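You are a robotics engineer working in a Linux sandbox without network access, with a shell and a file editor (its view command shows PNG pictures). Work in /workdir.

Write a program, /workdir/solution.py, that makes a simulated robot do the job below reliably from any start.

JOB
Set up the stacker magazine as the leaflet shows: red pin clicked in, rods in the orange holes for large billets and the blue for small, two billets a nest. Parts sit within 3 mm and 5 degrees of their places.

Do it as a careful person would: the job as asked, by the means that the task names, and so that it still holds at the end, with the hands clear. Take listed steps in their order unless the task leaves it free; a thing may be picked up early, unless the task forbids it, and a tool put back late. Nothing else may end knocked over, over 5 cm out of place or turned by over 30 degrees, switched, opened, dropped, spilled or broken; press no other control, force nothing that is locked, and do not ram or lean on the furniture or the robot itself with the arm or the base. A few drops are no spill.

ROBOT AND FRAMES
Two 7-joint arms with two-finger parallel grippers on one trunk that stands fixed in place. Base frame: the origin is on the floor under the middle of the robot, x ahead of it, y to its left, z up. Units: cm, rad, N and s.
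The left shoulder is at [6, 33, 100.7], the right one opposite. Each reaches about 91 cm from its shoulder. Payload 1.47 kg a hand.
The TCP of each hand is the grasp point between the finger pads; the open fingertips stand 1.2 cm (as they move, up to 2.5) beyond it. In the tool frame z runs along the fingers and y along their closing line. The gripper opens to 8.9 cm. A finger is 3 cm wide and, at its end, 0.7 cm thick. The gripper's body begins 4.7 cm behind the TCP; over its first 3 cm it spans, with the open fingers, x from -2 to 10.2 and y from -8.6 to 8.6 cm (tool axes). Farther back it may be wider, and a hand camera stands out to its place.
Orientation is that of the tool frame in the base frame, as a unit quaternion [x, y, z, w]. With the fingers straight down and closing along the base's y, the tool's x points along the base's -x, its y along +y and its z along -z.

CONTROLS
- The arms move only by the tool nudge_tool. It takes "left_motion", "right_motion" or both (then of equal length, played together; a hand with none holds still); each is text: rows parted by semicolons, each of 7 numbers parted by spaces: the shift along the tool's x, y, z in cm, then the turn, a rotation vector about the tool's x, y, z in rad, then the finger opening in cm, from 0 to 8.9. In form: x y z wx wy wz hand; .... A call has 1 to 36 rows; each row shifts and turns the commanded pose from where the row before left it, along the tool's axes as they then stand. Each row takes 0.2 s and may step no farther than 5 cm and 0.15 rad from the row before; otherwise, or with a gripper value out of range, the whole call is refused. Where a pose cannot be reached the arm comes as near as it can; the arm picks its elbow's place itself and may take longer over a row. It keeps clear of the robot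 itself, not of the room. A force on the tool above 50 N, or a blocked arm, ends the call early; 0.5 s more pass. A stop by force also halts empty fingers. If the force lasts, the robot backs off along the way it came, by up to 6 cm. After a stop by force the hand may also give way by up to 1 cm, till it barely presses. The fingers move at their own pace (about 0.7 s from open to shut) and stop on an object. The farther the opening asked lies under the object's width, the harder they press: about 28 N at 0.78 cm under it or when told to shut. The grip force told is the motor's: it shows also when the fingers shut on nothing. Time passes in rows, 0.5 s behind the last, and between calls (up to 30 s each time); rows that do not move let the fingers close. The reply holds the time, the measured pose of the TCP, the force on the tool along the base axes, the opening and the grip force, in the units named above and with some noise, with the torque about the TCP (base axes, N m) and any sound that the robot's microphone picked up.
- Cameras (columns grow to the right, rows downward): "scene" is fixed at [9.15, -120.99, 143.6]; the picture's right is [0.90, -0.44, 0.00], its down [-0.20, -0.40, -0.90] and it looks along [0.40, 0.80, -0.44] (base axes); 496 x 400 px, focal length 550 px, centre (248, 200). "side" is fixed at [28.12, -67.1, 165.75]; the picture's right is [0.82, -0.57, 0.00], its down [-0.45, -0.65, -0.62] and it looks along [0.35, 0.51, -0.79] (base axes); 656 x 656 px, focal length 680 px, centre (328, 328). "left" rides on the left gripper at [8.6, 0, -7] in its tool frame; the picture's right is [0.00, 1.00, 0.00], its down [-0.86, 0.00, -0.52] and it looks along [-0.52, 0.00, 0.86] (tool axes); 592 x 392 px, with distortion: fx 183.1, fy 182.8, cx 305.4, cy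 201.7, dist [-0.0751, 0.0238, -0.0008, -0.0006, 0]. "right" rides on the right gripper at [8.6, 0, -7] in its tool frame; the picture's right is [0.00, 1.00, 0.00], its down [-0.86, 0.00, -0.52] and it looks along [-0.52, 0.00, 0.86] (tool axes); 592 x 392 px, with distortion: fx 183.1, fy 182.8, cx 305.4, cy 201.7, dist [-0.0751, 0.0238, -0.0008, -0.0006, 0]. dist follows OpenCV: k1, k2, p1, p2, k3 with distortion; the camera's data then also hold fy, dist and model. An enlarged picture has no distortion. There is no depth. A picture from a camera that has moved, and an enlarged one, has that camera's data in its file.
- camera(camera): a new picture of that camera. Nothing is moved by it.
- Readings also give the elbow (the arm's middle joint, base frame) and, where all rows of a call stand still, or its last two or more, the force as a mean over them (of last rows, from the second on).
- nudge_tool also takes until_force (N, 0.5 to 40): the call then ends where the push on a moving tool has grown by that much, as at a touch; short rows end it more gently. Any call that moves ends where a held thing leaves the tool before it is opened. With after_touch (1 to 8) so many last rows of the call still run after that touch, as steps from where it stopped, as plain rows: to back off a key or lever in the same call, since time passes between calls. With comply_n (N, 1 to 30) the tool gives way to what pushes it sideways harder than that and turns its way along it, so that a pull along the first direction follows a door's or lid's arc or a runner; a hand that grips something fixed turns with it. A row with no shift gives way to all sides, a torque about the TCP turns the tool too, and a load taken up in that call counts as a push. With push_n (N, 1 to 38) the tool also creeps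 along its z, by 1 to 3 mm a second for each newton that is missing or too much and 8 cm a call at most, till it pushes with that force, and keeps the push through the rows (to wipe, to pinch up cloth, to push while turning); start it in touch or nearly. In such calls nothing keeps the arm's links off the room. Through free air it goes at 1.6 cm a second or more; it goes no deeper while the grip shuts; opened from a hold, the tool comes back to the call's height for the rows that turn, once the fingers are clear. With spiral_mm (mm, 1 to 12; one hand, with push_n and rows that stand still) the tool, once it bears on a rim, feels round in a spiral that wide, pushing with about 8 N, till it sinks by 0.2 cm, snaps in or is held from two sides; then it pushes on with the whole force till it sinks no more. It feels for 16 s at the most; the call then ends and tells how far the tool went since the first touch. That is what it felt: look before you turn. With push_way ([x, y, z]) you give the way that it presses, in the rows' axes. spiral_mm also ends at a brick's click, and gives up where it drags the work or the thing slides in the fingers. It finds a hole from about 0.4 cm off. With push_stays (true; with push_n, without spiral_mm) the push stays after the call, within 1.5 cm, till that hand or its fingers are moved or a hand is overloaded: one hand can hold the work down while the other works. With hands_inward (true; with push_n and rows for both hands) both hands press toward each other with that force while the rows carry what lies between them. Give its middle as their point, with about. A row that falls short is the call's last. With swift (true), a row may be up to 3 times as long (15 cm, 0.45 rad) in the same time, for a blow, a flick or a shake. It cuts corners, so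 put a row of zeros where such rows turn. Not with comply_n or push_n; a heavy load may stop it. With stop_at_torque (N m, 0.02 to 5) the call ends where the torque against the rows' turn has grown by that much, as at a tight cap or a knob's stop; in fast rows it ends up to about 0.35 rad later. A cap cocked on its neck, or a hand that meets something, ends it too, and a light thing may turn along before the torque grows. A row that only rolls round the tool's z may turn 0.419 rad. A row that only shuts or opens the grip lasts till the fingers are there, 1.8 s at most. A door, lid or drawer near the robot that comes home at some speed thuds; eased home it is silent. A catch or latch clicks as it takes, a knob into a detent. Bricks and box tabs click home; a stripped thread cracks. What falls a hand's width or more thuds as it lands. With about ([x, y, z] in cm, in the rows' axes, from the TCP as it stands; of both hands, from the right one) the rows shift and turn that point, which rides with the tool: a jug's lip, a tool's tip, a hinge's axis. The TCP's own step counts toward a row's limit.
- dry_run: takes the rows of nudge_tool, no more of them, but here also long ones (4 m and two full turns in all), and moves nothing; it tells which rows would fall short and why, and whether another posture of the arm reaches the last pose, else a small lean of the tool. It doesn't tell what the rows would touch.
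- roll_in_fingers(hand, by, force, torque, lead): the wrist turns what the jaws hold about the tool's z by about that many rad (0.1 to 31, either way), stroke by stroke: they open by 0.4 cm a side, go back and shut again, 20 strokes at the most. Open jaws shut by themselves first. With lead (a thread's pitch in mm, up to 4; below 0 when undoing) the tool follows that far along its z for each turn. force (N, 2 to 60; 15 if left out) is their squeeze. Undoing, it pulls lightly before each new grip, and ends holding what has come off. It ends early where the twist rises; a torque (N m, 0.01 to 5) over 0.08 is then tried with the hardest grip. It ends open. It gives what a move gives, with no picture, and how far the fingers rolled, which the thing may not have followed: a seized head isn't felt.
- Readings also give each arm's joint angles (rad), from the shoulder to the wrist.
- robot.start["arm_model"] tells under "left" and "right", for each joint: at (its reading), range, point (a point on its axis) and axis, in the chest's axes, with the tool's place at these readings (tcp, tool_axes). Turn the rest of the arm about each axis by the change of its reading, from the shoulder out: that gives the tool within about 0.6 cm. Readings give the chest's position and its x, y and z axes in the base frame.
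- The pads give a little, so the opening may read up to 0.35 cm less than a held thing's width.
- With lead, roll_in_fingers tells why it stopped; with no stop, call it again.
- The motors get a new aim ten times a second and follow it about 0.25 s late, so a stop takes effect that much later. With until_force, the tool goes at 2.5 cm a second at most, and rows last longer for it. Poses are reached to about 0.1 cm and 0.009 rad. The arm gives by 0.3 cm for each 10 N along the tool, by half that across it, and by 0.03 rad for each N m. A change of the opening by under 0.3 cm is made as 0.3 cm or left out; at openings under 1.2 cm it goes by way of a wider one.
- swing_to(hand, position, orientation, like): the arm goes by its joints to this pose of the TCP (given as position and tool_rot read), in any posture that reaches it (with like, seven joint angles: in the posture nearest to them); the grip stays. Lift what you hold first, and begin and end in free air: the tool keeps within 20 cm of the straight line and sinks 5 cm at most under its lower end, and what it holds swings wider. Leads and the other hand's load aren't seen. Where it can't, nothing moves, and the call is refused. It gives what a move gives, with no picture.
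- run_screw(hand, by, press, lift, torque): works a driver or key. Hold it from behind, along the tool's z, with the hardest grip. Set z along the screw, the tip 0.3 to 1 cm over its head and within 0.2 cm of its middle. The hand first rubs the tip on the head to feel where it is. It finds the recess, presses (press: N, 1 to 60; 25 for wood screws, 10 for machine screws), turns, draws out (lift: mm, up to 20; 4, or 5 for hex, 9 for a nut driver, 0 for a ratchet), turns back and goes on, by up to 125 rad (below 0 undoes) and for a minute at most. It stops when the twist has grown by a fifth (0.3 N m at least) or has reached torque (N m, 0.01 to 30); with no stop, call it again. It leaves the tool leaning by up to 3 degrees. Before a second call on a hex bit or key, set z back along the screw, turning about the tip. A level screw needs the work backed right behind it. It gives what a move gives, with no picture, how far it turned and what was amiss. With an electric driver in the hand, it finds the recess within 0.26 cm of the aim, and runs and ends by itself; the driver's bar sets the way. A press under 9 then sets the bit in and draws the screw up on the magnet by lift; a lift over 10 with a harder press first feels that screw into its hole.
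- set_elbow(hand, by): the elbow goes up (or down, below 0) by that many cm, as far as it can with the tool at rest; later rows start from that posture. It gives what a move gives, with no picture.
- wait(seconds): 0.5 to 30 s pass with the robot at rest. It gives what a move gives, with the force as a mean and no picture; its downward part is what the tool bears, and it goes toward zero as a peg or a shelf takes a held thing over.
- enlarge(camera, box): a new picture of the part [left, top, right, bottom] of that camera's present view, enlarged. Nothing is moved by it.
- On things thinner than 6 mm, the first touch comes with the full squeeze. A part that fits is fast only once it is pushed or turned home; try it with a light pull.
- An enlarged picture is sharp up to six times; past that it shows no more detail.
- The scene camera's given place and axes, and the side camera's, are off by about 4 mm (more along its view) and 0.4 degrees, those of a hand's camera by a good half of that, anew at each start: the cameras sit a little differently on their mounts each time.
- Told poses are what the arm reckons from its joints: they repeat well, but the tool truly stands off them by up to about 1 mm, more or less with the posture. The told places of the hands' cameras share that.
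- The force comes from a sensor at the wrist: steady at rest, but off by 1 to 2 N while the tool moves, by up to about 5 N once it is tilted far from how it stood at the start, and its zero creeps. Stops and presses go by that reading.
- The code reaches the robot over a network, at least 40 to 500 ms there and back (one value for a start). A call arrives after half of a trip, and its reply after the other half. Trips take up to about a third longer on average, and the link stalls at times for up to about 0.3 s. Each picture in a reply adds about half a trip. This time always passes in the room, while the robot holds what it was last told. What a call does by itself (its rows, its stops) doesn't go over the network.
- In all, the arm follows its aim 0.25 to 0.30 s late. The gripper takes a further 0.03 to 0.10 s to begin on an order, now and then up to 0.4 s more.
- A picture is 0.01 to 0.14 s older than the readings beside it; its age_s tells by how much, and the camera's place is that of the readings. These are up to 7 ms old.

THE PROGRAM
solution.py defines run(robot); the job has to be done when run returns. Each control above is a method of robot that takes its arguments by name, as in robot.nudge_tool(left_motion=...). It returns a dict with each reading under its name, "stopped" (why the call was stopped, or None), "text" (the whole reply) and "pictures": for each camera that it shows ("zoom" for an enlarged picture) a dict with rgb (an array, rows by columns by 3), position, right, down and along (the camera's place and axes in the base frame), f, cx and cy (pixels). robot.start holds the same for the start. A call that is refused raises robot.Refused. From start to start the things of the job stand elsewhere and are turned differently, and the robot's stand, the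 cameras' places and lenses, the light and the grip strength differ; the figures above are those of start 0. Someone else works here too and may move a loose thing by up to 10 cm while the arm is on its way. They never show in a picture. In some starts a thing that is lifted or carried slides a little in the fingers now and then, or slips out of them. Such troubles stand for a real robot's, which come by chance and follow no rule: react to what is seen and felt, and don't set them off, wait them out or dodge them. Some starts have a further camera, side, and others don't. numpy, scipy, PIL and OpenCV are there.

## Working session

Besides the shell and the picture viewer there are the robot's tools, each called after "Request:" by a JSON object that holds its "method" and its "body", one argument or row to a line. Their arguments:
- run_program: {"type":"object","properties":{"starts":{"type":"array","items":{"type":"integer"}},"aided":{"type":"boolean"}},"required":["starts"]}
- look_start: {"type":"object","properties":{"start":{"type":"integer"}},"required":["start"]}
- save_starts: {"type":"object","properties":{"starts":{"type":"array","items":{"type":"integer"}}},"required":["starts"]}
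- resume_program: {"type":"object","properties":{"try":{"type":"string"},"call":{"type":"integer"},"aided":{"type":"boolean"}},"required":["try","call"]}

Start 0 reads:
t: 0.0
left_position: [40.73, 21.98, 107.24]
left_tool_rot: [0.0, 1.0, -0.002, 0.001]
left_contact_force: [0.0, 0.0, 0.0]
left_moment: [0.0, 0.0, 0.0]
left_width: 8.88
left_grip_force: 0.1
left_joint angles: [0.644, -0.408, -0.271, 2.122, -0.106, 1.412, -2.731]
left_elbow: [1.31, 38.31, 129.6]
right_position: [35.85, -15.69, 108.59]
right_tool_rot: [0.0, 1.0, 0.0, 0.0]
right_contact_force: [0.0, 0.0, 0.0]
right_moment: [0.0, 0.0, 0.0]
right_width: 8.88
right_grip_force: 0.1
right_joint angles: [1.018, -0.49, -0.372, 2.126, -0.173, 1.478, -2.44]
right_elbow: [2.61, -42.1, 128.9]
chest position: [-0.02, -0.01, 100.7]
chest axes: [[1.0, -0.0004, 0.0], [0.0004, 1.0, 0.0], [0.0, 0.0, 1.0]]
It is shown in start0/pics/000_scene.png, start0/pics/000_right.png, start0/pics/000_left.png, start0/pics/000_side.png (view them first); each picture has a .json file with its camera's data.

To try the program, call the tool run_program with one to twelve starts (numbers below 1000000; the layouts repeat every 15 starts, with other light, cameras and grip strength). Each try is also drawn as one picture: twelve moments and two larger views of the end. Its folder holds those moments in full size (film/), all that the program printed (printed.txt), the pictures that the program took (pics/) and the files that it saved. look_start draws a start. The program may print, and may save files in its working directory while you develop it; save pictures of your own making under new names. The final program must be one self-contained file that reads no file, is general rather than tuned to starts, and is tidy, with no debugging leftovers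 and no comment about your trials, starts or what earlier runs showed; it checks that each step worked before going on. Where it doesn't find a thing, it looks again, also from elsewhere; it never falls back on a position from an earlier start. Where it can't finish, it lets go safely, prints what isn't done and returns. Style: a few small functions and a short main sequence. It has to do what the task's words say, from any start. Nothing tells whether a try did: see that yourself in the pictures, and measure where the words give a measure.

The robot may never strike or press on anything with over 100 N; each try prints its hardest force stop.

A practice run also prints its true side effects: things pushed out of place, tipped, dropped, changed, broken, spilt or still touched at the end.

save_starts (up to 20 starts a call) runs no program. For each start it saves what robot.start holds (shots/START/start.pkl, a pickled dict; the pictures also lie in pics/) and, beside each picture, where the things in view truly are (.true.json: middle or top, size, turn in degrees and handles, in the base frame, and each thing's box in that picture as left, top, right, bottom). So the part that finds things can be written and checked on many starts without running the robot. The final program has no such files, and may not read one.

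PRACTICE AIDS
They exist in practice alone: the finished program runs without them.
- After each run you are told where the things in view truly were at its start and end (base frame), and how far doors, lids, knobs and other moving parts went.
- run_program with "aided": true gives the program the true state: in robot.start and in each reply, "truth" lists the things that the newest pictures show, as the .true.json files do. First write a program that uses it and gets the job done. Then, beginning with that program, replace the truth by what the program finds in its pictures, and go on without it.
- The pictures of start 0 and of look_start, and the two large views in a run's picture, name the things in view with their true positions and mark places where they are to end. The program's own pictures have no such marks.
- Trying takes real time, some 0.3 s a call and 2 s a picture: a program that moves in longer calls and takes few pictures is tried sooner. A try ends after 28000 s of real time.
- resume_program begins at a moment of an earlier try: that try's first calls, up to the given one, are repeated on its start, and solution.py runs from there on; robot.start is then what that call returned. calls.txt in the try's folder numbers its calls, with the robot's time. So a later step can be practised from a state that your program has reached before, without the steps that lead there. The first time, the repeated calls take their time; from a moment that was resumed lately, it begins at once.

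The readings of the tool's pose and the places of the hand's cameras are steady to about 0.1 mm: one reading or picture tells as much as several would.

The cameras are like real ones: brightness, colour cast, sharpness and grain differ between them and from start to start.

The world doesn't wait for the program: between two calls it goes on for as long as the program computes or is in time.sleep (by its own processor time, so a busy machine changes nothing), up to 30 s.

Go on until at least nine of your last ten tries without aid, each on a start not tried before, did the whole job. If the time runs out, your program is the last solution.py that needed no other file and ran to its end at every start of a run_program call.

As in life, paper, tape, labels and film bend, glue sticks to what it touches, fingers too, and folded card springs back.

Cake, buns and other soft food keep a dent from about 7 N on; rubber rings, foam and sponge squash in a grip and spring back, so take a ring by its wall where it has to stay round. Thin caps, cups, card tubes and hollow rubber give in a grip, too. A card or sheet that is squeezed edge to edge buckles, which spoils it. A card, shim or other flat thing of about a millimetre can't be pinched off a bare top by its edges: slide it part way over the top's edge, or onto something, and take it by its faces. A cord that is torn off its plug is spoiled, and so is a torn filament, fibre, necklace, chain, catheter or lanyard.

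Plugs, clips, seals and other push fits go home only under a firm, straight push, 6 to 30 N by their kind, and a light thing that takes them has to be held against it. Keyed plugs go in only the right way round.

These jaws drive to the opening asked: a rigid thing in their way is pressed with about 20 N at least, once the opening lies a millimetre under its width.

```bash
cd /workdir; ls -laR . | head -50; cat start0/pics/*.json; nproc; free -g; python3 --version
```

```text
.:
total 16
drwxr-xr-x  4 agent agent 4096 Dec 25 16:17 .
drwxr-xr-x 22 root  root  4096 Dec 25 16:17 ..
drwxr-xr-x  2 agent agent 4096 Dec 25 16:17 pics
drwxr-xr-x  3 agent agent 4096 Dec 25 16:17 start0

./pics:
total 8
drwxr-xr-x 2 agent agent 4096 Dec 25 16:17 .
drwxr-xr-x 4 agent agent 4096 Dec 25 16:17 ..

./start0:
total 12
drwxr-xr-x 3 agent agent 4096 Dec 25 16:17 .
drwxr-xr-x 4 agent agent 4096 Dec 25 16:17 ..
drwxr-xr-x 2 agent agent 4096 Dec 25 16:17 pics

./start0/pics:
total 1556
drwxr-xr-x 2 agent agent   4096 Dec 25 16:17 .
drwxr-xr-x 3 agent agent   4096 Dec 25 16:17 ..
-rw-r--r-- 1 agent agent    273 Jan  1  1970 000_left.json
-rw-r--r-- 1 agent agent 320028 Jan  1  1970 000_left.png
-rw-r--r-- 1 agent agent    274 Jan  1  1970 000_right.json
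-rw-r--r-- 1 agent agent 279936 Jan  1  1970 000_right.png
-rw-r--r-- 1 agent agent    196 Jan  1  1970 000_scene.json
-rw-r--r-- 1 agent agent 324858 Jan  1  1970 000_scene.png
-rw-r--r-- 1 agent agent    196 Jan  1  1970 000_side.json
-rw-r--r-- 1 agent agent 631480 Jan  1  1970 000_side.png
{"position": [32.18, 22.0, 114.25], "right": [0.0002, 1.0, -0.0023], "down": [0.8544, 0.0011, 0.5197], "along": [0.5197, -0.0021, -0.8544], "f": 183.1, "cx": 305.4, "cy": 201.7, "fy": 182.8, "dist": [-0.0751, 0.0238, -0.0008, -0.0006, 0], "model": "radial", "age_s": 0.022}{"position": [27.26, -15.68, 115.62], "right": [-0.0017, 1.0, 0.0001], "down": [0.8554, 0.0014, 0.5179], "along": [0.5179, 0.0009, -0.8554], "f": 183.1, "cx": 305.4, "cy": 201.7, "fy": 182.8, "dist": [-0.0751, 0.0238, -0.0008, -0.0006, 0], "model": "radial", "age_s": 0.049}{"position": [9.15, -120.99, 143.6], "right": [0.8962, -0.4437, 0.0], "down": [-0.1973, -0.3985, -0.8957], "along": [0.3974, 0.8027, -0.4447], "f": 549.5, "cx": 248.0, "cy": 200.0, "age_s": 0.095}{"position": [28.12, -67.1, 165.75], "right": [0.8231, -0.5678, 0.0], "down": [-0.4472, -0.6483, -0.6162], "along": [0.3499, 0.5073, -0.7876], "f": 679.7, "cx": 328.0, "cy": 328.0, "age_s": 0.098}2
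               total        used        free      shared  buff/cache   available
Mem:               3           0           3           0           0           3
Swap:              0           0           0
Python 3.13.15
```

View /workdir/start0/pics/000_scene.png

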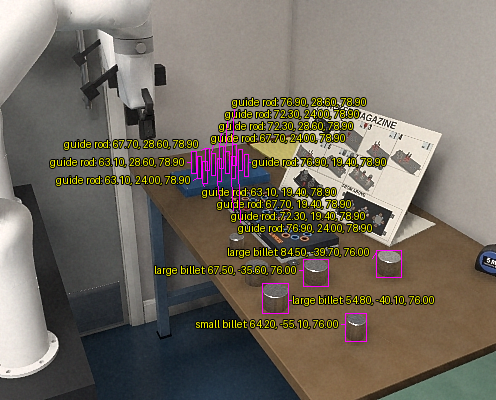

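View /workdir/start0/pics/000_side.png

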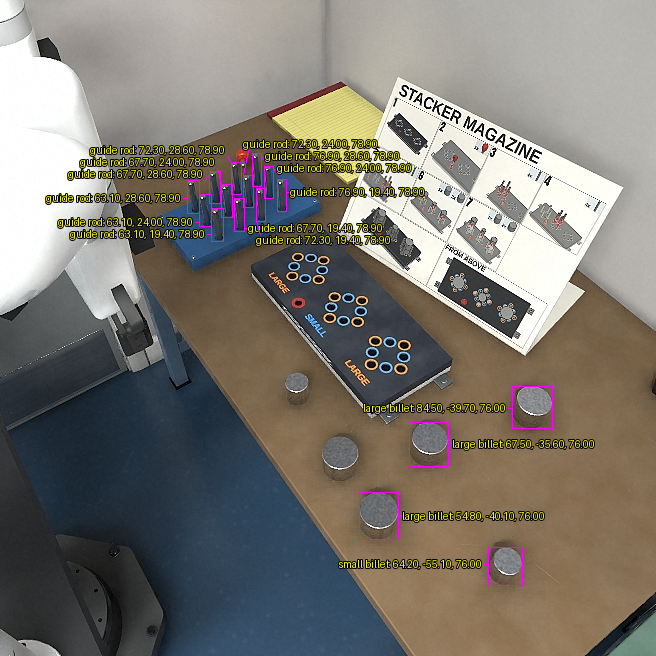

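View /workdir/start0/pics/000_left.png

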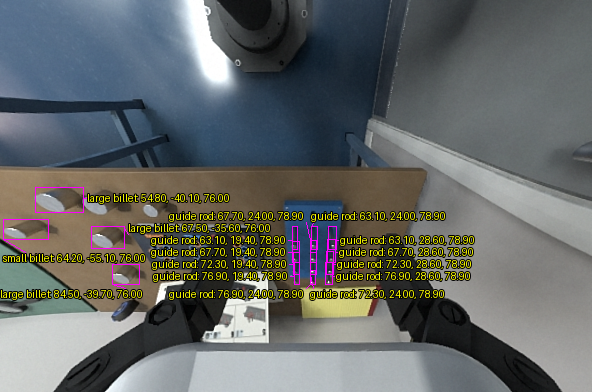

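View /workdir/start0/pics/000_right.png

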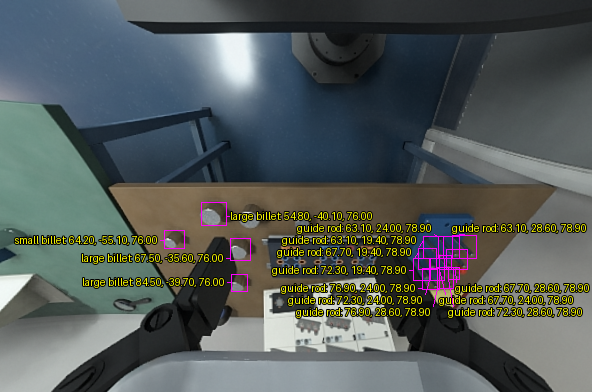

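Request:
{"method": "save_starts", "body": {
  "starts": [0,1,2,3,4,5,6,7,8,9,10,11,12,13,14]
}}

```text
shots/0: start.pkl, pics/000_scene.true.json, pics/000_right.true.json, pics/000_left.true.json, pics/000_side.true.json
shots/1: start.pkl, pics/000_scene.true.json, pics/000_right.true.json, pics/000_left.true.json, pics/000_side.true.json
shots/2: start.pkl, pics/000_scene.true.json, pics/000_right.true.json, pics/000_left.true.json, pics/000_side.true.json
shots/3: start.pkl, pics/000_scene.true.json, pics/000_right.true.json, pics/000_left.true.json, pics/000_side.true.json
shots/4: start.pkl, pics/000_scene.true.json, pics/000_right.true.json, pics/000_left.true.json, pics/000_side.true.json
shots/5: start.pkl, pics/000_scene.true.json, pics/000_right.true.json, pics/000_left.true.json, pics/000_side.true.json
shots/6: start.pkl, pics/000_scene.true.json, pics/000_right.true.json, pics/000_left.true.json, pics/000_side.true.json
shots/7: start.pkl, pics/000_scene.true.json, pics/000_right.true.json, pics/000_left.true.json, pics/000_side.true.json
shots/8: start.pkl, pics/000_scene.true.json, pics/000_right.true.json, pics/000_left.true.json, pics/000_side.true.json
shots/9: start.pkl, pics/000_scene.true.json, pics/000_right.true.json, pics/000_left.true.json, pics/000_side.true.json
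shots/10: start.pkl, pics/000_scene.true.json, pics/000_right.true.json, pics/000_left.true.json, pics/000_side.true.json
shots/11: start.pkl, pics/000_scene.true.json, pics/000_right.true.json, pics/000_left.true.json, pics/000_side.true.json
shots/12: start.pkl, pics/000_scene.true.json, pics/000_right.true.json, pics/000_left.true.json, pics/000_side.true.json
shots/13: start.pkl, pics/000_scene.true.json, pics/000_right.true.json, pics/000_left.true.json, pics/000_side.true.json
shots/14: start.pkl, pics/000_scene.true.json, pics/000_right.true.json, pics/000_left.true.json, pics/000_side.true.json
```

```bash
cd /workdir; ls -la shots/0 shots/0/pics; cat shots/0/pics/000_side.true.json | python3 -m json.tool --compact | head -c 6000; echo; python3 -c "
import pickle
d=pickle.load(open('shots/0/start.pkl','rb'))
for k,v in d.items():
    if k=='pictures':
        for c,p in v.items(): print(c,{a:(b if a!='rgb' else b.shape) for a,b in p.items()})
    else: print(k,repr(v))
"
```

```text
shots/0:
total 3220
drwxr-xr-x  3 agent agent    4096 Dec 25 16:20 .
drwxr-xr-x 17 agent agent    4096 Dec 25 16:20 ..
drwxr-xr-x  2 agent agent    4096 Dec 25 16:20 pics
-rw-r--r--  1 agent agent 3283834 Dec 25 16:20 start.pkl

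shots/0/pics:
total 1560
drwxr-xr-x 2 agent agent   4096 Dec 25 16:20 .
drwxr-xr-x 3 agent agent   4096 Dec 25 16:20 ..
-rw-r--r-- 1 agent agent    273 Jan  1  1970 000_left.json
-rw-r--r-- 1 agent agent 316547 Jan  1  1970 000_left.png
-rw-r--r-- 1 agent agent   2597 Jan  1  1970 000_left.true.json
-rw-r--r-- 1 agent agent    274 Jan  1  1970 000_right.json
-rw-r--r-- 1 agent agent 274405 Jan  1  1970 000_right.png
-rw-r--r-- 1 agent agent   2574 Jan  1  1970 000_right.true.json
-rw-r--r-- 1 agent agent    196 Jan  1  1970 000_scene.json
-rw-r--r-- 1 agent agent 324636 Jan  1  1970 000_scene.png
-rw-r--r-- 1 agent agent   2603 Jan  1  1970 000_scene.true.json
-rw-r--r-- 1 agent agent    196 Jan  1  1970 000_side.json
-rw-r--r-- 1 agent agent 633721 Jan  1  1970 000_side.png
-rw-r--r-- 1 agent agent   2603 Jan  1  1970 000_side.true.json
{"time_s":0.0,"things":[{"name":"guide rod","centre":[63.1,28.6,78.9],"size":[1.2,1.2,9.0],"yaw":-90.0,"tilt":0,"foot_top_z":[74.4,83.4],"box":[187,180,199,213]},{"name":"guide rod","centre":[63.1,24.0,78.9],"size":[1.2,1.2,9.0],"yaw":-90.0,"tilt":0,"foot_top_z":[74.4,83.4],"box":[199,194,211,226]},{"name":"guide rod","centre":[63.1,19.4,78.9],"size":[1.2,1.2,9.0],"yaw":-90.0,"tilt":0,"foot_top_z":[74.4,83.4],"box":[211,208,223,241]},{"name":"guide rod","centre":[67.7,28.6,78.9],"size":[1.2,1.2,9.0],"yaw":-90.0,"tilt":0,"foot_top_z":[74.4,83.4],"box":[209,171,220,203]},{"name":"guide rod","centre":[67.7,24.0,78.9],"size":[1.2,1.2,9.0],"yaw":-90.0,"tilt":0,"foot_top_z":[74.4,83.4],"box":[221,184,232,217]},{"name":"guide rod","centre":[67.7,19.4,78.9],"size":[1.2,1.2,9.0],"yaw":-90.0,"tilt":0,"foot_top_z":[74.4,83.4],"box":[234,198,244,231]},{"name":"guide rod","centre":[72.3,28.6,78.9],"size":[1.2,1.2,9.0],"yaw":-90.0,"tilt":0,"foot_top_z":[74.4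,83.4],"box":[231,162,241,194]},{"name":"guide rod","centre":[72.3,24.0,78.9],"size":[1.2,1.2,9.0],"yaw":-90.0,"tilt":0,"foot_top_z":[74.4,83.4],"box":[243,175,253,207]},{"name":"guide rod","centre":[72.3,19.4,78.9],"size":[1.2,1.2,9.0],"yaw":-90.0,"tilt":0,"foot_top_z":[74.4,83.4],"box":[256,188,265,221]},{"name":"guide rod","centre":[76.9,28.6,78.9],"size":[1.2,1.2,9.0],"yaw":-90.0,"tilt":0,"foot_top_z":[74.4,83.4],"box":[252,153,261,186]},{"name":"guide rod","centre":[76.9,24.0,78.9],"size":[1.2,1.2,9.0],"yaw":-90.0,"tilt":0,"foot_top_z":[74.4,83.4],"box":[264,166,273,198]},{"name":"guide rod","centre":[76.9,19.4,78.9],"size":[1.2,1.2,9.0],"yaw":-90.0,"tilt":0,"foot_top_z":[74.4,83.4],"box":[277,179,286,211]},{"name":"large billet","centre":[67.5,-35.6,76.0],"size":[5.2,5.2,4.0],"yaw":-75.0,"tilt":0,"foot_top_z":[74.0,78.0],"box":[409,422,448,466]},{"name":"small billet","centre":[64.2,-55.1,76.0],"size":[3.6,3.6,4.0],"yaw":-129.0,"tilt":0,"foot_top_z":[74.0,78.0],"box":[488,547,522,585]},{"name":"large billet","centre":[84.5,-39.7,76.0],"size":[5.2,5.2,4.0],"yaw":-73.0,"tilt":0,"foot_top_z":[74.0,78.0],"box":[512,386,552,428]},{"name":"large billet","centre":[54.8,-40.1,76.0],"size":[5.2,5.2,4.0],"yaw":82.0,"tilt":0,"foot_top_z":[74.0,78.0],"box":[359,492,398,539]}]}

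stopped None
text 't: 0.0\nleft_position: [40.73, 21.98, 107.24]\nleft_tool_rot: [0.0, 1.0, -0.002, 0.001]\nleft_contact_force: [0.0, 0.0, 0.0]\nleft_moment: [0.0, 0.0, 0.0]\nleft_width: 8.88\nleft_grip_force: 0.1\nleft_joint angles: [0.644, -0.408, -0.271, 2.122, -0.106, 1.412, -2.731]\nleft_elbow: [1.31, 38.31, 129.6]\nright_position: [35.85, -15.69, 108.59]\nright_tool_rot: [0.0, 1.0, 0.0, 0.0]\nright_contact_force: [0.0, 0.0, 0.0]\nright_moment: [0.0, 0.0, 0.0]\nright_width: 8.88\nright_grip_force: 0.1\nright_joint angles: [1.018, -0.49, -0.372, 2.126, -0.173, 1.478, -2.44]\nright_elbow: [2.61, -42.1, 128.9]\nchest position: [-0.02, -0.01, 100.7]\nchest axes: [[1.0, -0.0004, 0.0], [0.0004, 1.0, 0.0], [0.0, 0.0, 1.0]]'
t 0.0
left_position [40.73, 21.98, 107.24]
left_tool_rot [0.0, 1.0, -0.002, 0.001]
left_contact_force [0.0, 0.0, 0.0]
left_moment [0.0, 0.0, 0.0]
left_width 8.88
left_grip_force 0.1
left_joint angles [0.644, -0.408, -0.271, 2.122, -0.106, 1.412, -2.731]
left_elbow [1.31, 38.31, 129.6]
right_position [35.85, -15.69, 108.59]
right_tool_rot [0.0, 1.0, 0.0, 0.0]
right_contact_force [0.0, 0.0, 0.0]
right_moment [0.0, 0.0, 0.0]
right_width 8.88
right_grip_force 0.1
right_joint angles [1.018, -0.49, -0.372, 2.126, -0.173, 1.478, -2.44]
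right_elbow [2.61, -42.1, 128.9]
chest position [-0.02, -0.01, 100.7]
chest axes [[1.0, -0.0004, 0.0], [0.0004, 1.0, 0.0], [0.0, 0.0, 1.0]]
scene {'position': array([   9.15, -120.99,  143.6 ]), 'right': array([ 0.8962, -0.4437,  0.    ]), 'down': array([-0.1973, -0.3985, -0.8957]), 'along': array([ 0.3974,  0.8027, -0.4447]), 'f': 549.5, 'cx': 248.0, 'cy': 200.0, 'age_s': 0.095, 'rgb': (400, 496, 3)}
right {'position': array([ 27.26, -15.68, 115.62]), 'right': array([-1.7e-03,  1.0e+00,  1.0e-04]), 'down': array([0.8554, 0.0014, 0.5179]), 'along': array([ 0.5179,  0.0009, -0.8554]), 'f': 183.1, 'cx': 305.4, 'cy': 201.7, 'fy': 182.8, 'dist': array([-0.0751,  0.0238, -0.0008, -0.0006,  0.    ]), 'model': 'radial', 'age_s': 0.049, 'rgb': (392, 592, 3)}
left {'position': array([ 32.18,  22.  , 114.25]), 'right': array([ 2.0e-04,  1.0e+00, -2.3e-03]), 'down': array([0.8544, 0.0011, 0.5197]), 'along': array([ 0.5197, -0.0021, -0.8544]), 'f': 183.1, 'cx': 305.4, 'cy': 201.7, 'fy': 182.8, 'dist': array([-0.0751,  0.0238, -0.0008, -0.0006,  0.    ]), 'model': 'radial', 'age_s': 0.022, 'rgb': (392, 592, 3)}
side {'position': array([ 28.12, -67.1 , 165.75]), 'right': array([ 0.8231, -0.5678,  0.    ]), 'down': array([-0.4472, -0.6483, -0.6162]), 'along': array([ 0.3499,  0.5073, -0.7876]), 'f': 679.7, 'cx': 328.0, 'cy': 328.0, 'age_s': 0.098, 'rgb': (656, 656, 3)}
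arm_model {'left': {'at': [0.64315, -0.40841, -0.27053, 2.12319, -0.10559, 1.4118, -2.73144], 'range': [[-3.05433, 3.05433], [-2.02458, 2.05949], [-3.05433, 3.05433], [-0.05236, 3.15905], [-3.05433, 3.05433], [-1.65806, 3.10669], [-3.05433, 3.05433]], 'point': [[6.0, 33.0, 0.0], [6.0, 33.0, 0.0], [-3.31, 39.98, 26.89], [1.24, 38.32, 28.9], [33.69, 25.09, 31.18], [33.69, 25.09, 31.18], [40.68, 22.03, 21.5]], 'axis': [[0.0, 0.0, -1.0], [0.5997, 0.8002, 0.0], [0.3178, -0.2382, -0.9177], [0.3816, 0.9182, -0.1062], [-0.9056, 0.3944, 0.1557], [0.399, 0.9169, -0.002], [-0.0017, 0.0029, 1.0]], 'slides': [False, False, False, False, False, False, False], 'tcp': [40.7, 21.99, 6.52], 'tool_axes': [[-1.0, 0.0003, -0.0017], [0.0003, 1.0, -0.0029], [0.0017, -0.0029, -1.0]]}, 'right': {'at': [1.0177, -0.48956, -0.37123, 2.12599, -0.17261, 1.47829, -2.4398], 'range': [[-3.05433, 3.05433], [-2.02458, 2.05949], [-3.05433, 3.05433], [-0.05236, 3.15905], [-3.05433, 3.05433], [-1.65806, 3.10669], [-3.05433, 3.05433]], 'point': [[6.0, -33.0, 0.0], [6.0, -33.0, 0.0], [-1.24, -44.73, 25.86], [2.65, -42.05, 28.16], [30.07, -20.56, 32.59], [30.07, -20.56, 32.59], [35.87, -15.65, 22.88]], 'axis': [[0.0, 0.0, 1.0], [-0.8509, 0.5253, 0.0], [-0.2471, -0.4002, 0.8825], [-0.6247, 0.762, 0.1706], [0.7597, 0.6436, -0.0927], [-0.6465, 0.763, -0.0004], [0.0, -0.0005, -1.0]], 'slides': [False, False, False, False, False, False, False], 'tcp': [35.87, -15.66, 7.9], 'tool_axes': [[-1.0, -0.0011, 0.0], [-0.0011, 1.0, -0.0005], [0.0, -0.0005, -1.0]]}}
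```

View /workdir/shots/0/pics/000_side.png

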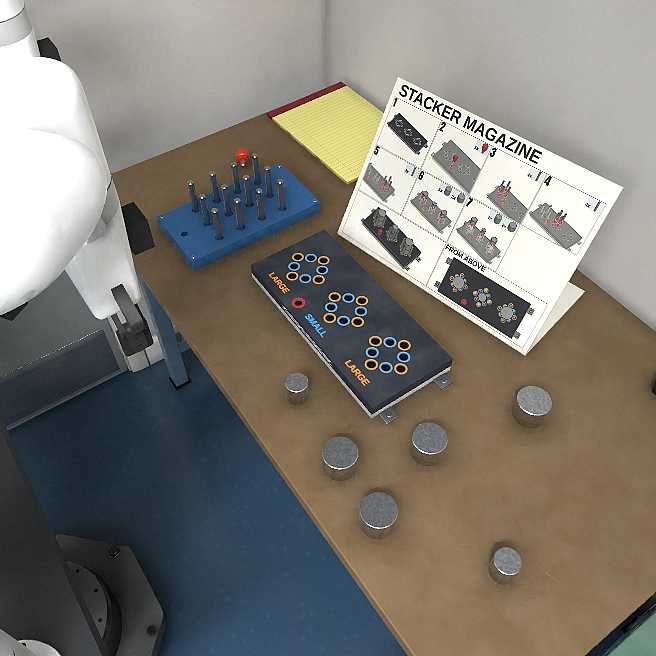

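```bash
cd /workdir; mkdir -p tmp; python3 -c "
import pickle, numpy as np, cv2
from PIL import Image
ims=[]
for s in range(15):
    d=pickle.load(open(f'shots/{s}/start.pkl','rb'))
    p=d['pictures']
    print(s, list(p), {c:(p[c]['rgb'].shape[:2], p[c]['f']) for c in p}, p['scene']['position'], p['side']['position'] if 'side' in p else None, d['left_position'], d['right_position'], d['chest position'])
    im=p['scene']['rgb']
    im=cv2.resize(im,(496,400))
    ims.append(im)
ims.append(ims[0]*0)
for k in range(2):
  Image.fromarray(np.vstack([np.hstack(ims[8*k+i*4:8*k+i*4+4]) for i in range(2)])).save(f'tmp/scenes{k}.png')
"
```

```text
0 ['scene', 'right', 'left', 'side'] {'scene': ((400, 496), 549.5), 'right': ((392, 592), 183.1), 'left': ((392, 592), 183.1), 'side': ((656, 656), 679.7)} [   9.15 -120.99  143.6 ] [ 28.12 -67.1  165.75] [40.73, 21.98, 107.24] [35.85, -15.69, 108.59] [-0.02, -0.01, 100.7]
1 ['scene', 'right', 'left', 'side'] {'scene': ((400, 496), 432.1), 'right': ((392, 592), 183.1), 'left': ((392, 592), 183.1), 'side': ((656, 656), 583.3)} [ 15.21 -81.12 131.29] [ 37.78  40.24 171.07] [41.39, 20.62, 103.97] [41.36, -20.81, 108.4] [-0.01, 0.03, 100.72]
2 ['scene', 'right', 'left', 'side'] {'scene': ((400, 496), 499.2), 'right': ((392, 592), 183.1), 'left': ((392, 592), 183.1), 'side': ((656, 656), 806.6)} [ -4.67 -82.67 110.51] [ 23.15  53.06 180.81] [25.48, 54.99, 100.76] [43.3, -16.26, 103.63] [0.01, -0.02, 100.7]
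3 ['scene', 'right', 'left', 'side'] {'scene': ((400, 496), 489.5), 'right': ((392, 592), 183.1), 'left': ((392, 592), 183.1), 'side': ((656, 656), 901.2)} [  35.58 -101.35  124.02] [  -4.19 -147.84  177.74] [44.51, 12.58, 100.99] [42.58, -18.08, 103.03] [0.02, 0.0, 100.72]
4 ['scene', 'right', 'left', 'side'] {'scene': ((400, 496), 479.5), 'right': ((392, 592), 183.1), 'left': ((392, 592), 183.1), 'side': ((656, 656), 901.2)} [ 32.63 -83.64 119.75] [  44.42 -148.68  169.6 ] [40.86, 21.73, 109.6] [44.03, -14.24, 104.35] [0.0, 0.0, 100.68]
5 ['scene', 'right', 'left', 'side'] {'scene': ((400, 496), 542.9), 'right': ((392, 592), 183.1), 'left': ((392, 592), 183.1), 'side': ((656, 656), 699.3)} [ 24.2  -89.68 132.49] [ 17.8   51.66 179.23] [25.94, 54.51, 105.82] [44.34, -13.33, 104.91] [-0.01, -0.01, 100.7]
6 ['scene', 'right', 'left', 'side'] {'scene': ((400, 496), 497.5), 'right': ((392, 592), 183.1), 'left': ((392, 592), 183.1), 'side': ((656, 656), 644.8)} [ -1.63 -88.77 122.54] [ 23.58 -65.14 175.62] [26.84, 53.72, 101.4] [37.18, -12.12, 106.89] [0.0, -0.01, 100.7]
7 ['scene', 'right', 'left', 'side'] {'scene': ((400, 496), 492.8), 'right': ((392, 592), 183.1), 'left': ((392, 592), 183.1), 'side': ((656, 656), 817.2)} [ 24.14 -85.68 119.51] [ 60.37 -87.67 194.45] [29.59, 65.35, 101.36] [44.37, -13.39, 101.33] [0.01, -0.02, 100.69]
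8 ['scene', 'right', 'left', 'side'] {'scene': ((400, 496), 457.2), 'right': ((392, 592), 183.1), 'left': ((392, 592), 183.1), 'side': ((656, 656), 901.2)} [  38.1  -102.39  128.47] [  14.08 -122.61  215.81] [45.17, 10.1, 100.82] [40.8, -21.85, 109.62] [-0.0, 0.01, 100.7]
9 ['scene', 'right', 'left', 'side'] {'scene': ((400, 496), 549.5), 'right': ((392, 592), 183.1), 'left': ((392, 592), 183.1), 'side': ((656, 656), 620.2)} [ -28.03 -153.33  135.38] [ 72.76 -97.66 140.54] [44.02, 14.29, 101.53] [43.11, -16.75, 102.6] [0.0, 0.01, 100.7]
10 ['scene', 'right', 'left', 'side'] {'scene': ((400, 496), 491.8), 'right': ((392, 592), 183.1), 'left': ((392, 592), 183.1), 'side': ((656, 656), 901.2)} [ 19.97 -95.42 130.23] [  60.91 -135.5   216.3 ] [40.43, 22.73, 108.43] [43.65, -15.36, 103.62] [0.02, -0.0, 100.7]
11 ['scene', 'right', 'left', 'side'] {'scene': ((400, 496), 468.9), 'right': ((392, 592), 183.1), 'left': ((392, 592), 183.1), 'side': ((656, 656), 901.2)} [ 24.27 -93.99 128.33] [  -8.4  -127.63  198.44] [42.64, 18.02, 108.05] [37.74, -10.35, 108.41] [0.01, 0.03, 100.72]
12 ['scene', 'right', 'left', 'side'] {'scene': ((400, 496), 546.5), 'right': ((392, 592), 183.1), 'left': ((392, 592), 183.1), 'side': ((656, 656), 632.6)} [ 31.16 -87.66 121.94] [ 25.16 -46.55 174.14] [25.93, 54.56, 102.02] [43.67, -15.22, 101.37] [-0.01, 0.01, 100.7]
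13 ['scene', 'right', 'left', 'side'] {'scene': ((400, 496), 527.1), 'right': ((392, 592), 183.1), 'left': ((392, 592), 183.1), 'side': ((656, 656), 901.2)} [ 33.45 -99.   109.64] [  26.8  -109.87  168.27] [41.72, 20.09, 103.84] [43.64, -15.39, 103.65] [-0.01, -0.01, 100.7]
14 ['scene', 'right', 'left', 'side'] {'scene': ((400, 496), 549.5), 'right': ((392, 592), 183.1), 'left': ((392, 592), 183.1), 'side': ((656, 656), 873.6)} [  -3.9  -105.22  137.72] [ 31.79 -73.34 196.66] [40.0, 23.28, 106.27] [37.83, -9.75, 108.22] [0.02, 0.0, 100.68]
```

View /workdir/tmp/scenes0.png

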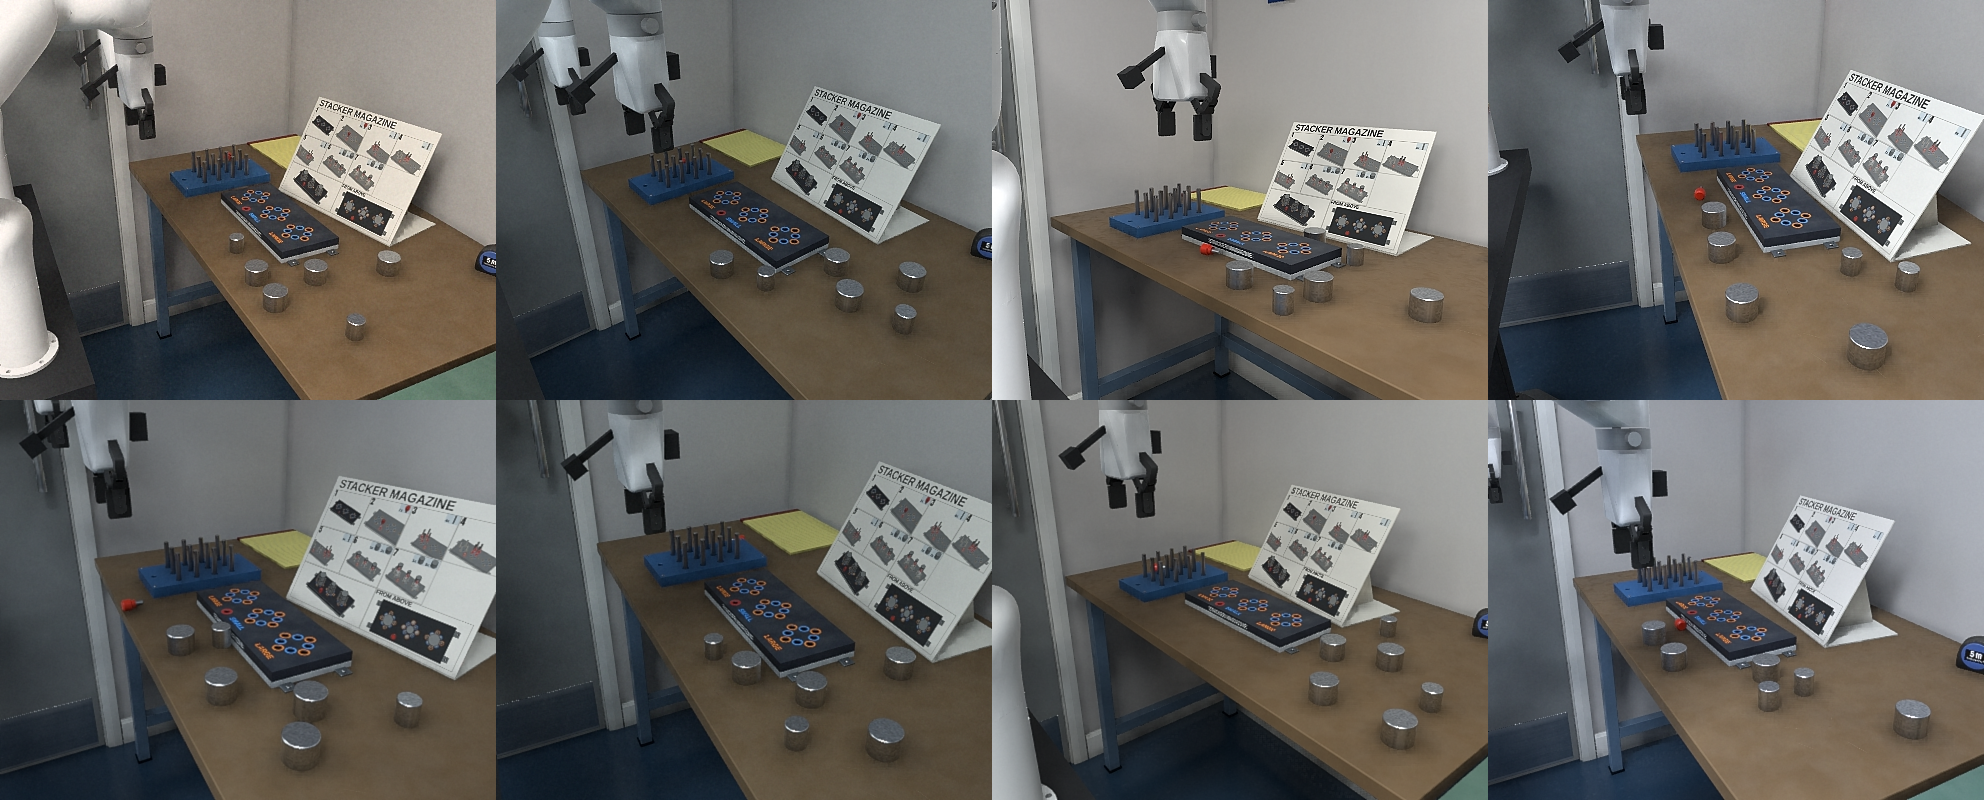

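View /workdir/tmp/scenes1.png

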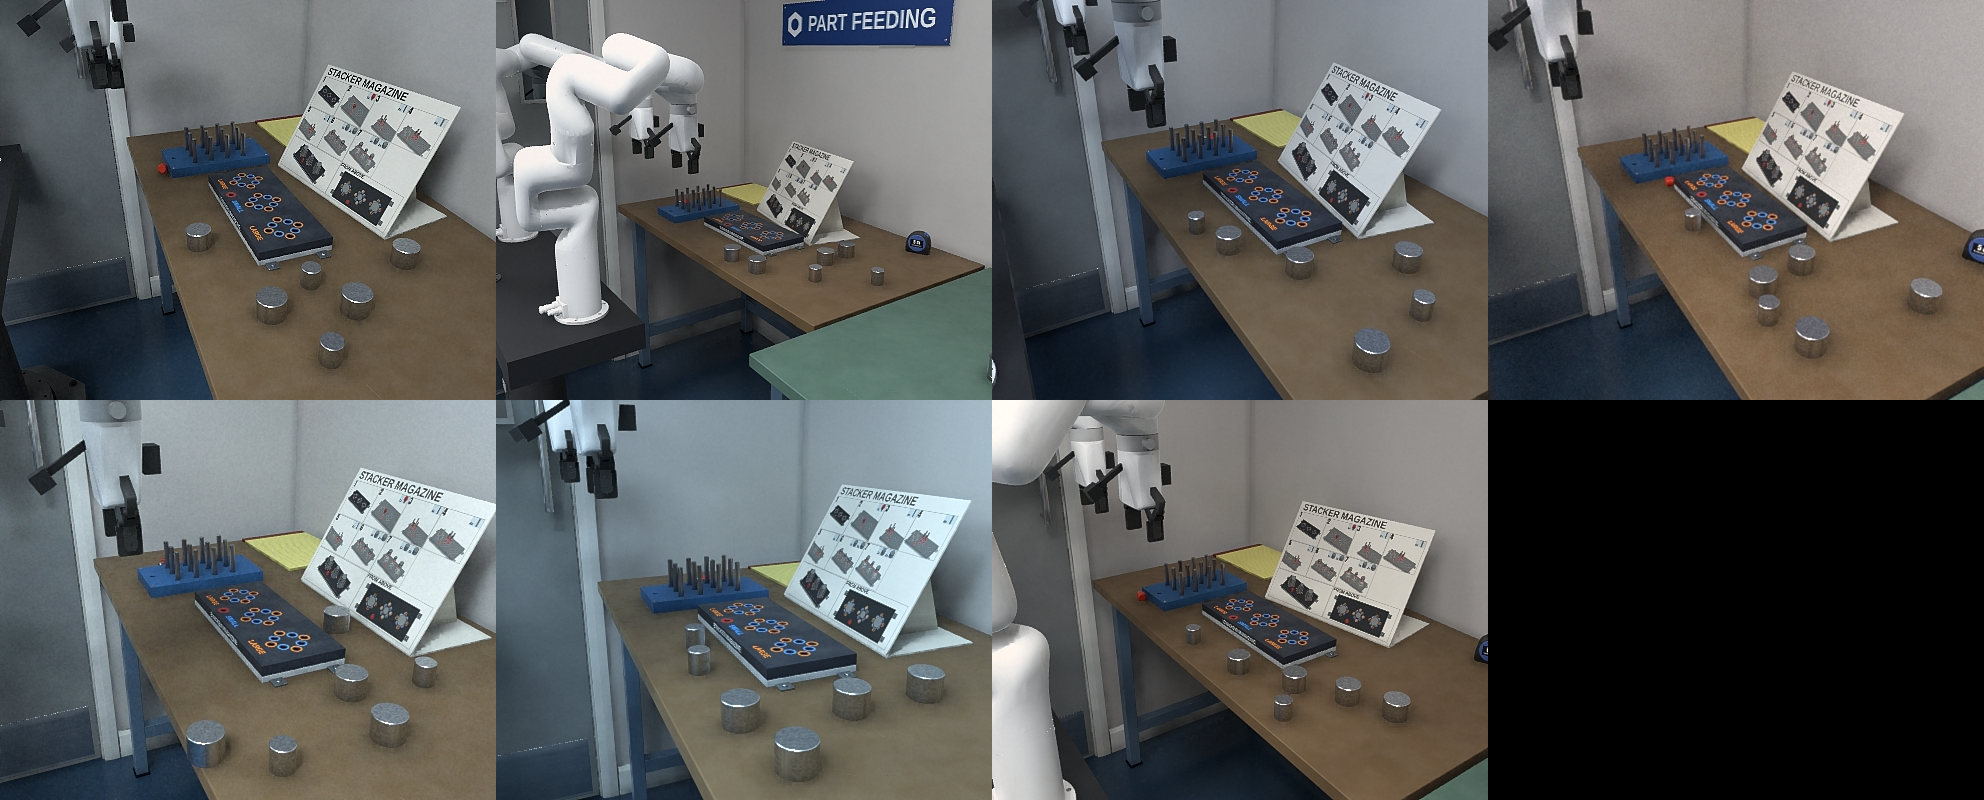

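```bash
cd /workdir; python3 -c "
import json,glob
for s in range(15):
    th={}
    for f in glob.glob(f'shots/{s}/pics/*.true.json'):
        for t in json.load(open(f))['things']:
            th[(t['name'],tuple(t.get('centre',t.get('top',[]))))]=t
    print('==',s)
    rods=[k[1] for k in th if k[0]=='guide rod']
    print('  rods',len(rods),sorted(rods)[:1],sorted(rods)[-1:], set(tuple(th[k]['size'])+(th[k]['yaw'],) for k in th if k[0]=='guide rod'))
    for k,t in sorted(th.items()):
        if k[0]!='guide rod': print('  ',{a:b for a,b in t.items() if a!='box'})
"
```

```text
== 0
  rods 12 [(63.1, 19.4, 78.9)] [(76.9, 28.6, 78.9)] {(1.2, 1.2, 9.0, -90.0)}
   {'name': 'large billet', 'centre': [54.8, -40.1, 76.0], 'size': [5.2, 5.2, 4.0], 'yaw': 82.0, 'tilt': 0, 'foot_top_z': [74.0, 78.0]}
   {'name': 'large billet', 'centre': [67.5, -35.6, 76.0], 'size': [5.2, 5.2, 4.0], 'yaw': -75.0, 'tilt': 0, 'foot_top_z': [74.0, 78.0]}
   {'name': 'large billet', 'centre': [84.5, -39.7, 76.0], 'size': [5.2, 5.2, 4.0], 'yaw': -73.0, 'tilt': 0, 'foot_top_z': [74.0, 78.0]}
   {'name': 'small billet', 'centre': [64.2, -55.1, 76.0], 'size': [3.6, 3.6, 4.0], 'yaw': -129.0, 'tilt': 0, 'foot_top_z': [74.0, 78.0]}
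== 1
  rods 12 [(63.1, 19.4, 78.9)] [(76.9, 28.6, 78.9)] {(1.2, 1.2, 9.0, -90.0)}
   {'name': 'large billet', 'centre': [55.2, -19.1, 76.0], 'size': [5.2, 5.2, 4.0], 'yaw': -25.0, 'tilt': 0, 'foot_top_z': [74.0, 78.0]}
   {'name': 'large billet', 'centre': [69.0, -42.0, 76.0], 'size': [5.2, 5.2, 4.0], 'yaw': -150.0, 'tilt': 0, 'foot_top_z': [74.0, 78.0]}
   {'name': 'large billet', 'centre': [83.4, -45.8, 76.0], 'size': [5.2, 5.2, 4.0], 'yaw': 48.0, 'tilt': 0, 'foot_top_z': [74.0, 78.0]}
   {'name': 'small billet', 'centre': [72.1, -52.2, 76.0], 'size': [3.6, 3.6, 4.0], 'yaw': 49.0, 'tilt': 0, 'foot_top_z': [74.0, 78.0]}
== 2
  rods 12 [(63.1, 24.4, 78.9)] [(76.9, 33.6, 78.9)] {(1.2, 1.2, 9.0, -90.0)}
   {'name': 'large billet', 'centre': [55.2, -16.5, 76.0], 'size': [5.2, 5.2, 4.0], 'yaw': 19.0, 'tilt': 0, 'foot_top_z': [74.0, 78.0]}
   {'name': 'large billet', 'centre': [69.1, -46.4, 76.0], 'size': [5.2, 5.2, 4.0], 'yaw': -138.0, 'tilt': 0, 'foot_top_z': [74.0, 78.0]}
   {'name': 'large billet', 'centre': [83.8, -10.9, 76.0], 'size': [5.2, 5.2, 4.0], 'yaw': 143.0, 'tilt': 0, 'foot_top_z': [74.0, 78.0]}
   {'name': 'small billet', 'centre': [81.3, -24.1, 76.0], 'size': [3.6, 3.6, 4.0], 'yaw': -168.0, 'tilt': 0, 'foot_top_z': [74.0, 78.0]}
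== 3
  rods 12 [(63.1, 19.4, 78.9)] [(76.9, 28.6, 78.9)] {(1.2, 1.2, 9.0, -90.0)}
   {'name': 'large billet', 'centre': [54.8, -42.2, 76.0], 'size': [5.2, 5.2, 4.0], 'yaw': -126.0, 'tilt': 0, 'foot_top_z': [74.0, 78.0]}
   {'name': 'large billet', 'centre': [55.9, -25.5, 76.0], 'size': [5.2, 5.2, 4.0], 'yaw': 178.0, 'tilt': 0, 'foot_top_z': [74.0, 78.0]}
   {'name': 'large billet', 'centre': [68.6, -56.2, 76.0], 'size': [5.2, 5.2, 4.0], 'yaw': 156.0, 'tilt': 0, 'foot_top_z': [74.0, 78.0]}
   {'name': 'small billet', 'centre': [83.9, -43.2, 76.0], 'size': [3.6, 3.6, 4.0], 'yaw': -121.0, 'tilt': 0, 'foot_top_z': [74.0, 78.0]}
== 4
  rods 12 [(63.1, 19.4, 78.9)] [(76.9, 28.6, 78.9)] {(1.2, 1.2, 9.0, -90.0)}
   {'name': 'large billet', 'centre': [55.7, -25.0, 76.0], 'size': [5.2, 5.2, 4.0], 'yaw': -178.0, 'tilt': 0, 'foot_top_z': [74.0, 78.0]}
   {'name': 'large billet', 'centre': [60.0, -42.1, 76.0], 'size': [5.2, 5.2, 4.0], 'yaw': 174.0, 'tilt': 0, 'foot_top_z': [74.0, 78.0]}
   {'name': 'large billet', 'centre': [66.4, -34.3, 76.0], 'size': [5.2, 5.2, 4.0], 'yaw': 16.0, 'tilt': 0, 'foot_top_z': [74.0, 78.0]}
   {'name': 'small billet', 'centre': [78.3, -42.3, 76.0], 'size': [3.6, 3.6, 4.0], 'yaw': -99.0, 'tilt': 0, 'foot_top_z': [74.0, 78.0]}
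== 5
  rods 12 [(63.1, 24.4, 78.9)] [(76.9, 33.6, 78.9)] {(1.2, 1.2, 9.0, -90.0)}
   {'name': 'large billet', 'centre': [58.7, -18.6, 76.0], 'size': [5.2, 5.2, 4.0], 'yaw': -57.0, 'tilt': 0, 'foot_top_z': [74.0, 78.0]}
   {'name': 'large billet', 'centre': [69.2, -43.8, 76.0], 'size': [5.2, 5.2, 4.0], 'yaw': -52.0, 'tilt': 0, 'foot_top_z': [74.0, 78.0]}
   {'name': 'large billet', 'centre': [84.1, -29.2, 76.0], 'size': [5.2, 5.2, 4.0], 'yaw': -123.0, 'tilt': 0, 'foot_top_z': [74.0, 78.0]}
   {'name': 'small billet', 'centre': [58.2, -37.0, 76.0], 'size': [3.6, 3.6, 4.0], 'yaw': -14.0, 'tilt': 0, 'foot_top_z': [74.0, 78.0]}
== 6
  rods 12 [(63.1, 24.4, 78.9)] [(76.9, 33.6, 78.9)] {(1.2, 1.2, 9.0, -90.0)}
   {'name': 'large billet', 'centre': [58.0, -39.0, 76.0], 'size': [5.2, 5.2, 4.0], 'yaw': -158.0, 'tilt': 0, 'foot_top_z': [74.0, 78.0]}
   {'name': 'large billet', 'centre': [58.1, -54.2, 76.0], 'size': [5.2, 5.2, 4.0], 'yaw': 42.0, 'tilt': 0, 'foot_top_z': [74.0, 78.0]}
   {'name': 'large billet', 'centre': [77.0, -39.4, 76.0], 'size': [5.2, 5.2, 4.0], 'yaw': 51.0, 'tilt': 0, 'foot_top_z': [74.0, 78.0]}
   {'name': 'small billet', 'centre': [70.0, -52.6, 76.0], 'size': [3.6, 3.6, 4.0], 'yaw': 138.0, 'tilt': 0, 'foot_top_z': [74.0, 78.0]}
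== 7
  rods 12 [(63.1, 39.4, 78.9)] [(76.9, 48.6, 78.9)] {(1.2, 1.2, 9.0, -90.0)}
   {'name': 'large billet', 'centre': [54.9, 12.4, 76.0], 'size': [5.2, 5.2, 4.0], 'yaw': -15.0, 'tilt': 0, 'foot_top_z': [74.0, 78.0]}
   {'name': 'large billet', 'centre': [68.0, -14.0, 76.0], 'size': [5.2, 5.2, 4.0], 'yaw': -47.0, 'tilt': 0, 'foot_top_z': [74.0, 78.0]}
   {'name': 'large billet', 'centre': [79.2, -39.2, 76.0], 'size': [5.2, 5.2, 4.0], 'yaw': 87.0, 'tilt': 0, 'foot_top_z': [74.0, 78.0]}
   {'name': 'small billet', 'centre': [63.2, -22.8, 76.0], 'size': [3.6, 3.6, 4.0], 'yaw': 29.0, 'tilt': 0, 'foot_top_z': [74.0, 78.0]}
== 8
  rods 12 [(63.1, 9.4, 78.9)] [(76.9, 18.6, 78.9)] {(1.2, 1.2, 9.0, -90.0)}
   {'name': 'large billet', 'centre': [61.2, -49.5, 76.0], 'size': [5.2, 5.2, 4.0], 'yaw': 27.0, 'tilt': 0, 'foot_top_z': [74.0, 78.0]}
   {'name': 'large billet', 'centre': [75.1, -53.4, 76.0], 'size': [5.2, 5.2, 4.0], 'yaw': 14.0, 'tilt': 0, 'foot_top_z': [74.0, 78.0]}
   {'name': 'large billet', 'centre': [91.2, -44.9, 76.0], 'size': [5.2, 5.2, 4.0], 'yaw': -176.0, 'tilt': 0, 'foot_top_z': [74.0, 78.0]}
   {'name': 'small billet', 'centre': [65.8, -61.5, 76.0], 'size': [3.6, 3.6, 4.0], 'yaw': -157.0, 'tilt': 0, 'foot_top_z': [74.0, 78.0]}
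== 9
  rods 12 [(63.1, 19.4, 78.9)] [(76.9, 28.6, 78.9)] {(1.2, 1.2, 9.0, -90.0)}
   {'name': 'large billet', 'centre': [55.6, -35.3, 76.0], 'size': [5.2, 5.2, 4.0], 'yaw': 175.0, 'tilt': 0, 'foot_top_z': [74.0, 78.0]}
   {'name': 'large billet', 'centre': [75.9, -41.3, 76.0], 'size': [5.2, 5.2, 4.0], 'yaw': 119.0, 'tilt': 0, 'foot_top_z': [74.0, 78.0]}
   {'name': 'large billet', 'centre': [85.3, -40.3, 76.0], 'size': [5.2, 5.2, 4.0], 'yaw': 75.0, 'tilt': 0, 'foot_top_z': [74.0, 78.0]}
   {'name': 'small billet', 'centre': [77.7, -59.9, 76.0], 'size': [3.6, 3.6, 4.0], 'yaw': 115.0, 'tilt': 0, 'foot_top_z': [74.0, 78.0]}
== 10
  rods 12 [(63.1, 19.4, 78.9)] [(76.9, 28.6, 78.9)] {(1.2, 1.2, 9.0, -90.0)}
   {'name': 'large billet', 'centre': [56.6, -20.0, 76.0], 'size': [5.2, 5.2, 4.0], 'yaw': -178.0, 'tilt': 0, 'foot_top_z': [74.0, 78.0]}
   {'name': 'large billet', 'centre': [61.9, -56.4, 76.0], 'size': [5.2, 5.2, 4.0], 'yaw': 105.0, 'tilt': 0, 'foot_top_z': [74.0, 78.0]}
   {'name': 'large billet', 'centre': [83.9, -41.2, 76.0], 'size': [5.2, 5.2, 4.0], 'yaw': 2.0, 'tilt': 0, 'foot_top_z': [74.0, 78.0]}
   {'name': 'small billet', 'centre': [76.1, -52.7, 76.0], 'size': [3.6, 3.6, 4.0], 'yaw': 62.0, 'tilt': 0, 'foot_top_z': [74.0, 78.0]}
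== 11
  rods 12 [(63.1, 19.4, 78.9)] [(76.9, 28.6, 78.9)] {(1.2, 1.2, 9.0, -90.0)}
   {'name': 'large billet', 'centre': [61.2, -52.8, 76.0], 'size': [5.2, 5.2, 4.0], 'yaw': 70.0, 'tilt': 0, 'foot_top_z': [74.0, 78.0]}
   {'name': 'large billet', 'centre': [72.1, -35.2, 76.0], 'size': [5.2, 5.2, 4.0], 'yaw': 87.0, 'tilt': 0, 'foot_top_z': [74.0, 78.0]}
   {'name': 'large billet', 'centre': [84.6, -54.3, 76.0], 'size': [5.2, 5.2, 4.0], 'yaw': -79.0, 'tilt': 0, 'foot_top_z': [74.0, 78.0]}
   {'name': 'small billet', 'centre': [58.6, -44.5, 76.0], 'size': [3.6, 3.6, 4.0], 'yaw': 9.0, 'tilt': 0, 'foot_top_z': [74.0, 78.0]}
== 12
  rods 12 [(63.1, 29.4, 78.9)] [(76.9, 38.6, 78.9)] {(1.2, 1.2, 9.0, -90.0)}
   {'name': 'large billet', 'centre': [49.5, -30.3, 76.0], 'size': [5.2, 5.2, 4.0], 'yaw': 94.0, 'tilt': 0, 'foot_top_z': [74.0, 78.0]}
   {'name': 'large billet', 'centre': [74.4, -36.6, 76.0], 'size': [5.2, 5.2, 4.0], 'yaw': -109.0, 'tilt': 0, 'foot_top_z': [74.0, 78.0]}
   {'name': 'large billet', 'centre': [86.2, -3.5, 76.0], 'size': [5.2, 5.2, 4.0], 'yaw': 138.0, 'tilt': 0, 'foot_top_z': [74.0, 78.0]}
   {'name': 'small billet', 'centre': [88.6, -27.0, 76.0], 'size': [3.6, 3.6, 4.0], 'yaw': -49.0, 'tilt': 0, 'foot_top_z': [74.0, 78.0]}
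== 13
  rods 12 [(63.1, 14.4, 78.9)] [(76.9, 23.6, 78.9)] {(1.2, 1.2, 9.0, -90.0)}
   {'name': 'large billet', 'centre': [56.2, -40.1, 76.0], 'size': [5.2, 5.2, 4.0], 'yaw': 173.0, 'tilt': 0, 'foot_top_z': [74.0, 78.0]}
   {'name': 'large billet', 'centre': [71.7, -42.8, 76.0], 'size': [5.2, 5.2, 4.0], 'yaw': 121.0, 'tilt': 0, 'foot_top_z': [74.0, 78.0]}
   {'name': 'large billet', 'centre': [84.3, -42.8, 76.0], 'size': [5.2, 5.2, 4.0], 'yaw': -78.0, 'tilt': 0, 'foot_top_z': [74.0, 78.0]}
   {'name': 'small billet', 'centre': [56.2, -21.8, 76.0], 'size': [3.6, 3.6, 4.0], 'yaw': 51.0, 'tilt': 0, 'foot_top_z': [74.0, 78.0]}
== 14
  rods 12 [(63.1, 24.4, 78.9)] [(76.9, 33.6, 78.9)] {(1.2, 1.2, 9.0, -90.0)}
   {'name': 'large billet', 'centre': [61.4, -28.6, 76.0], 'size': [5.2, 5.2, 4.0], 'yaw': 88.0, 'tilt': 0, 'foot_top_z': [74.0, 78.0]}
   {'name': 'large billet', 'centre': [67.5, -38.2, 76.0], 'size': [5.2, 5.2, 4.0], 'yaw': -89.0, 'tilt': 0, 'foot_top_z': [74.0, 78.0]}
   {'name': 'large billet', 'centre': [71.3, -47.5, 76.0], 'size': [5.2, 5.2, 4.0], 'yaw': 111.0, 'tilt': 0, 'foot_top_z': [74.0, 78.0]}
   {'name': 'small billet', 'centre': [53.0, -35.5, 76.0], 'size': [3.6, 3.6, 4.0], 'yaw': 5.0, 'tilt': 0, 'foot_top_z': [74.0, 78.0]}
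```

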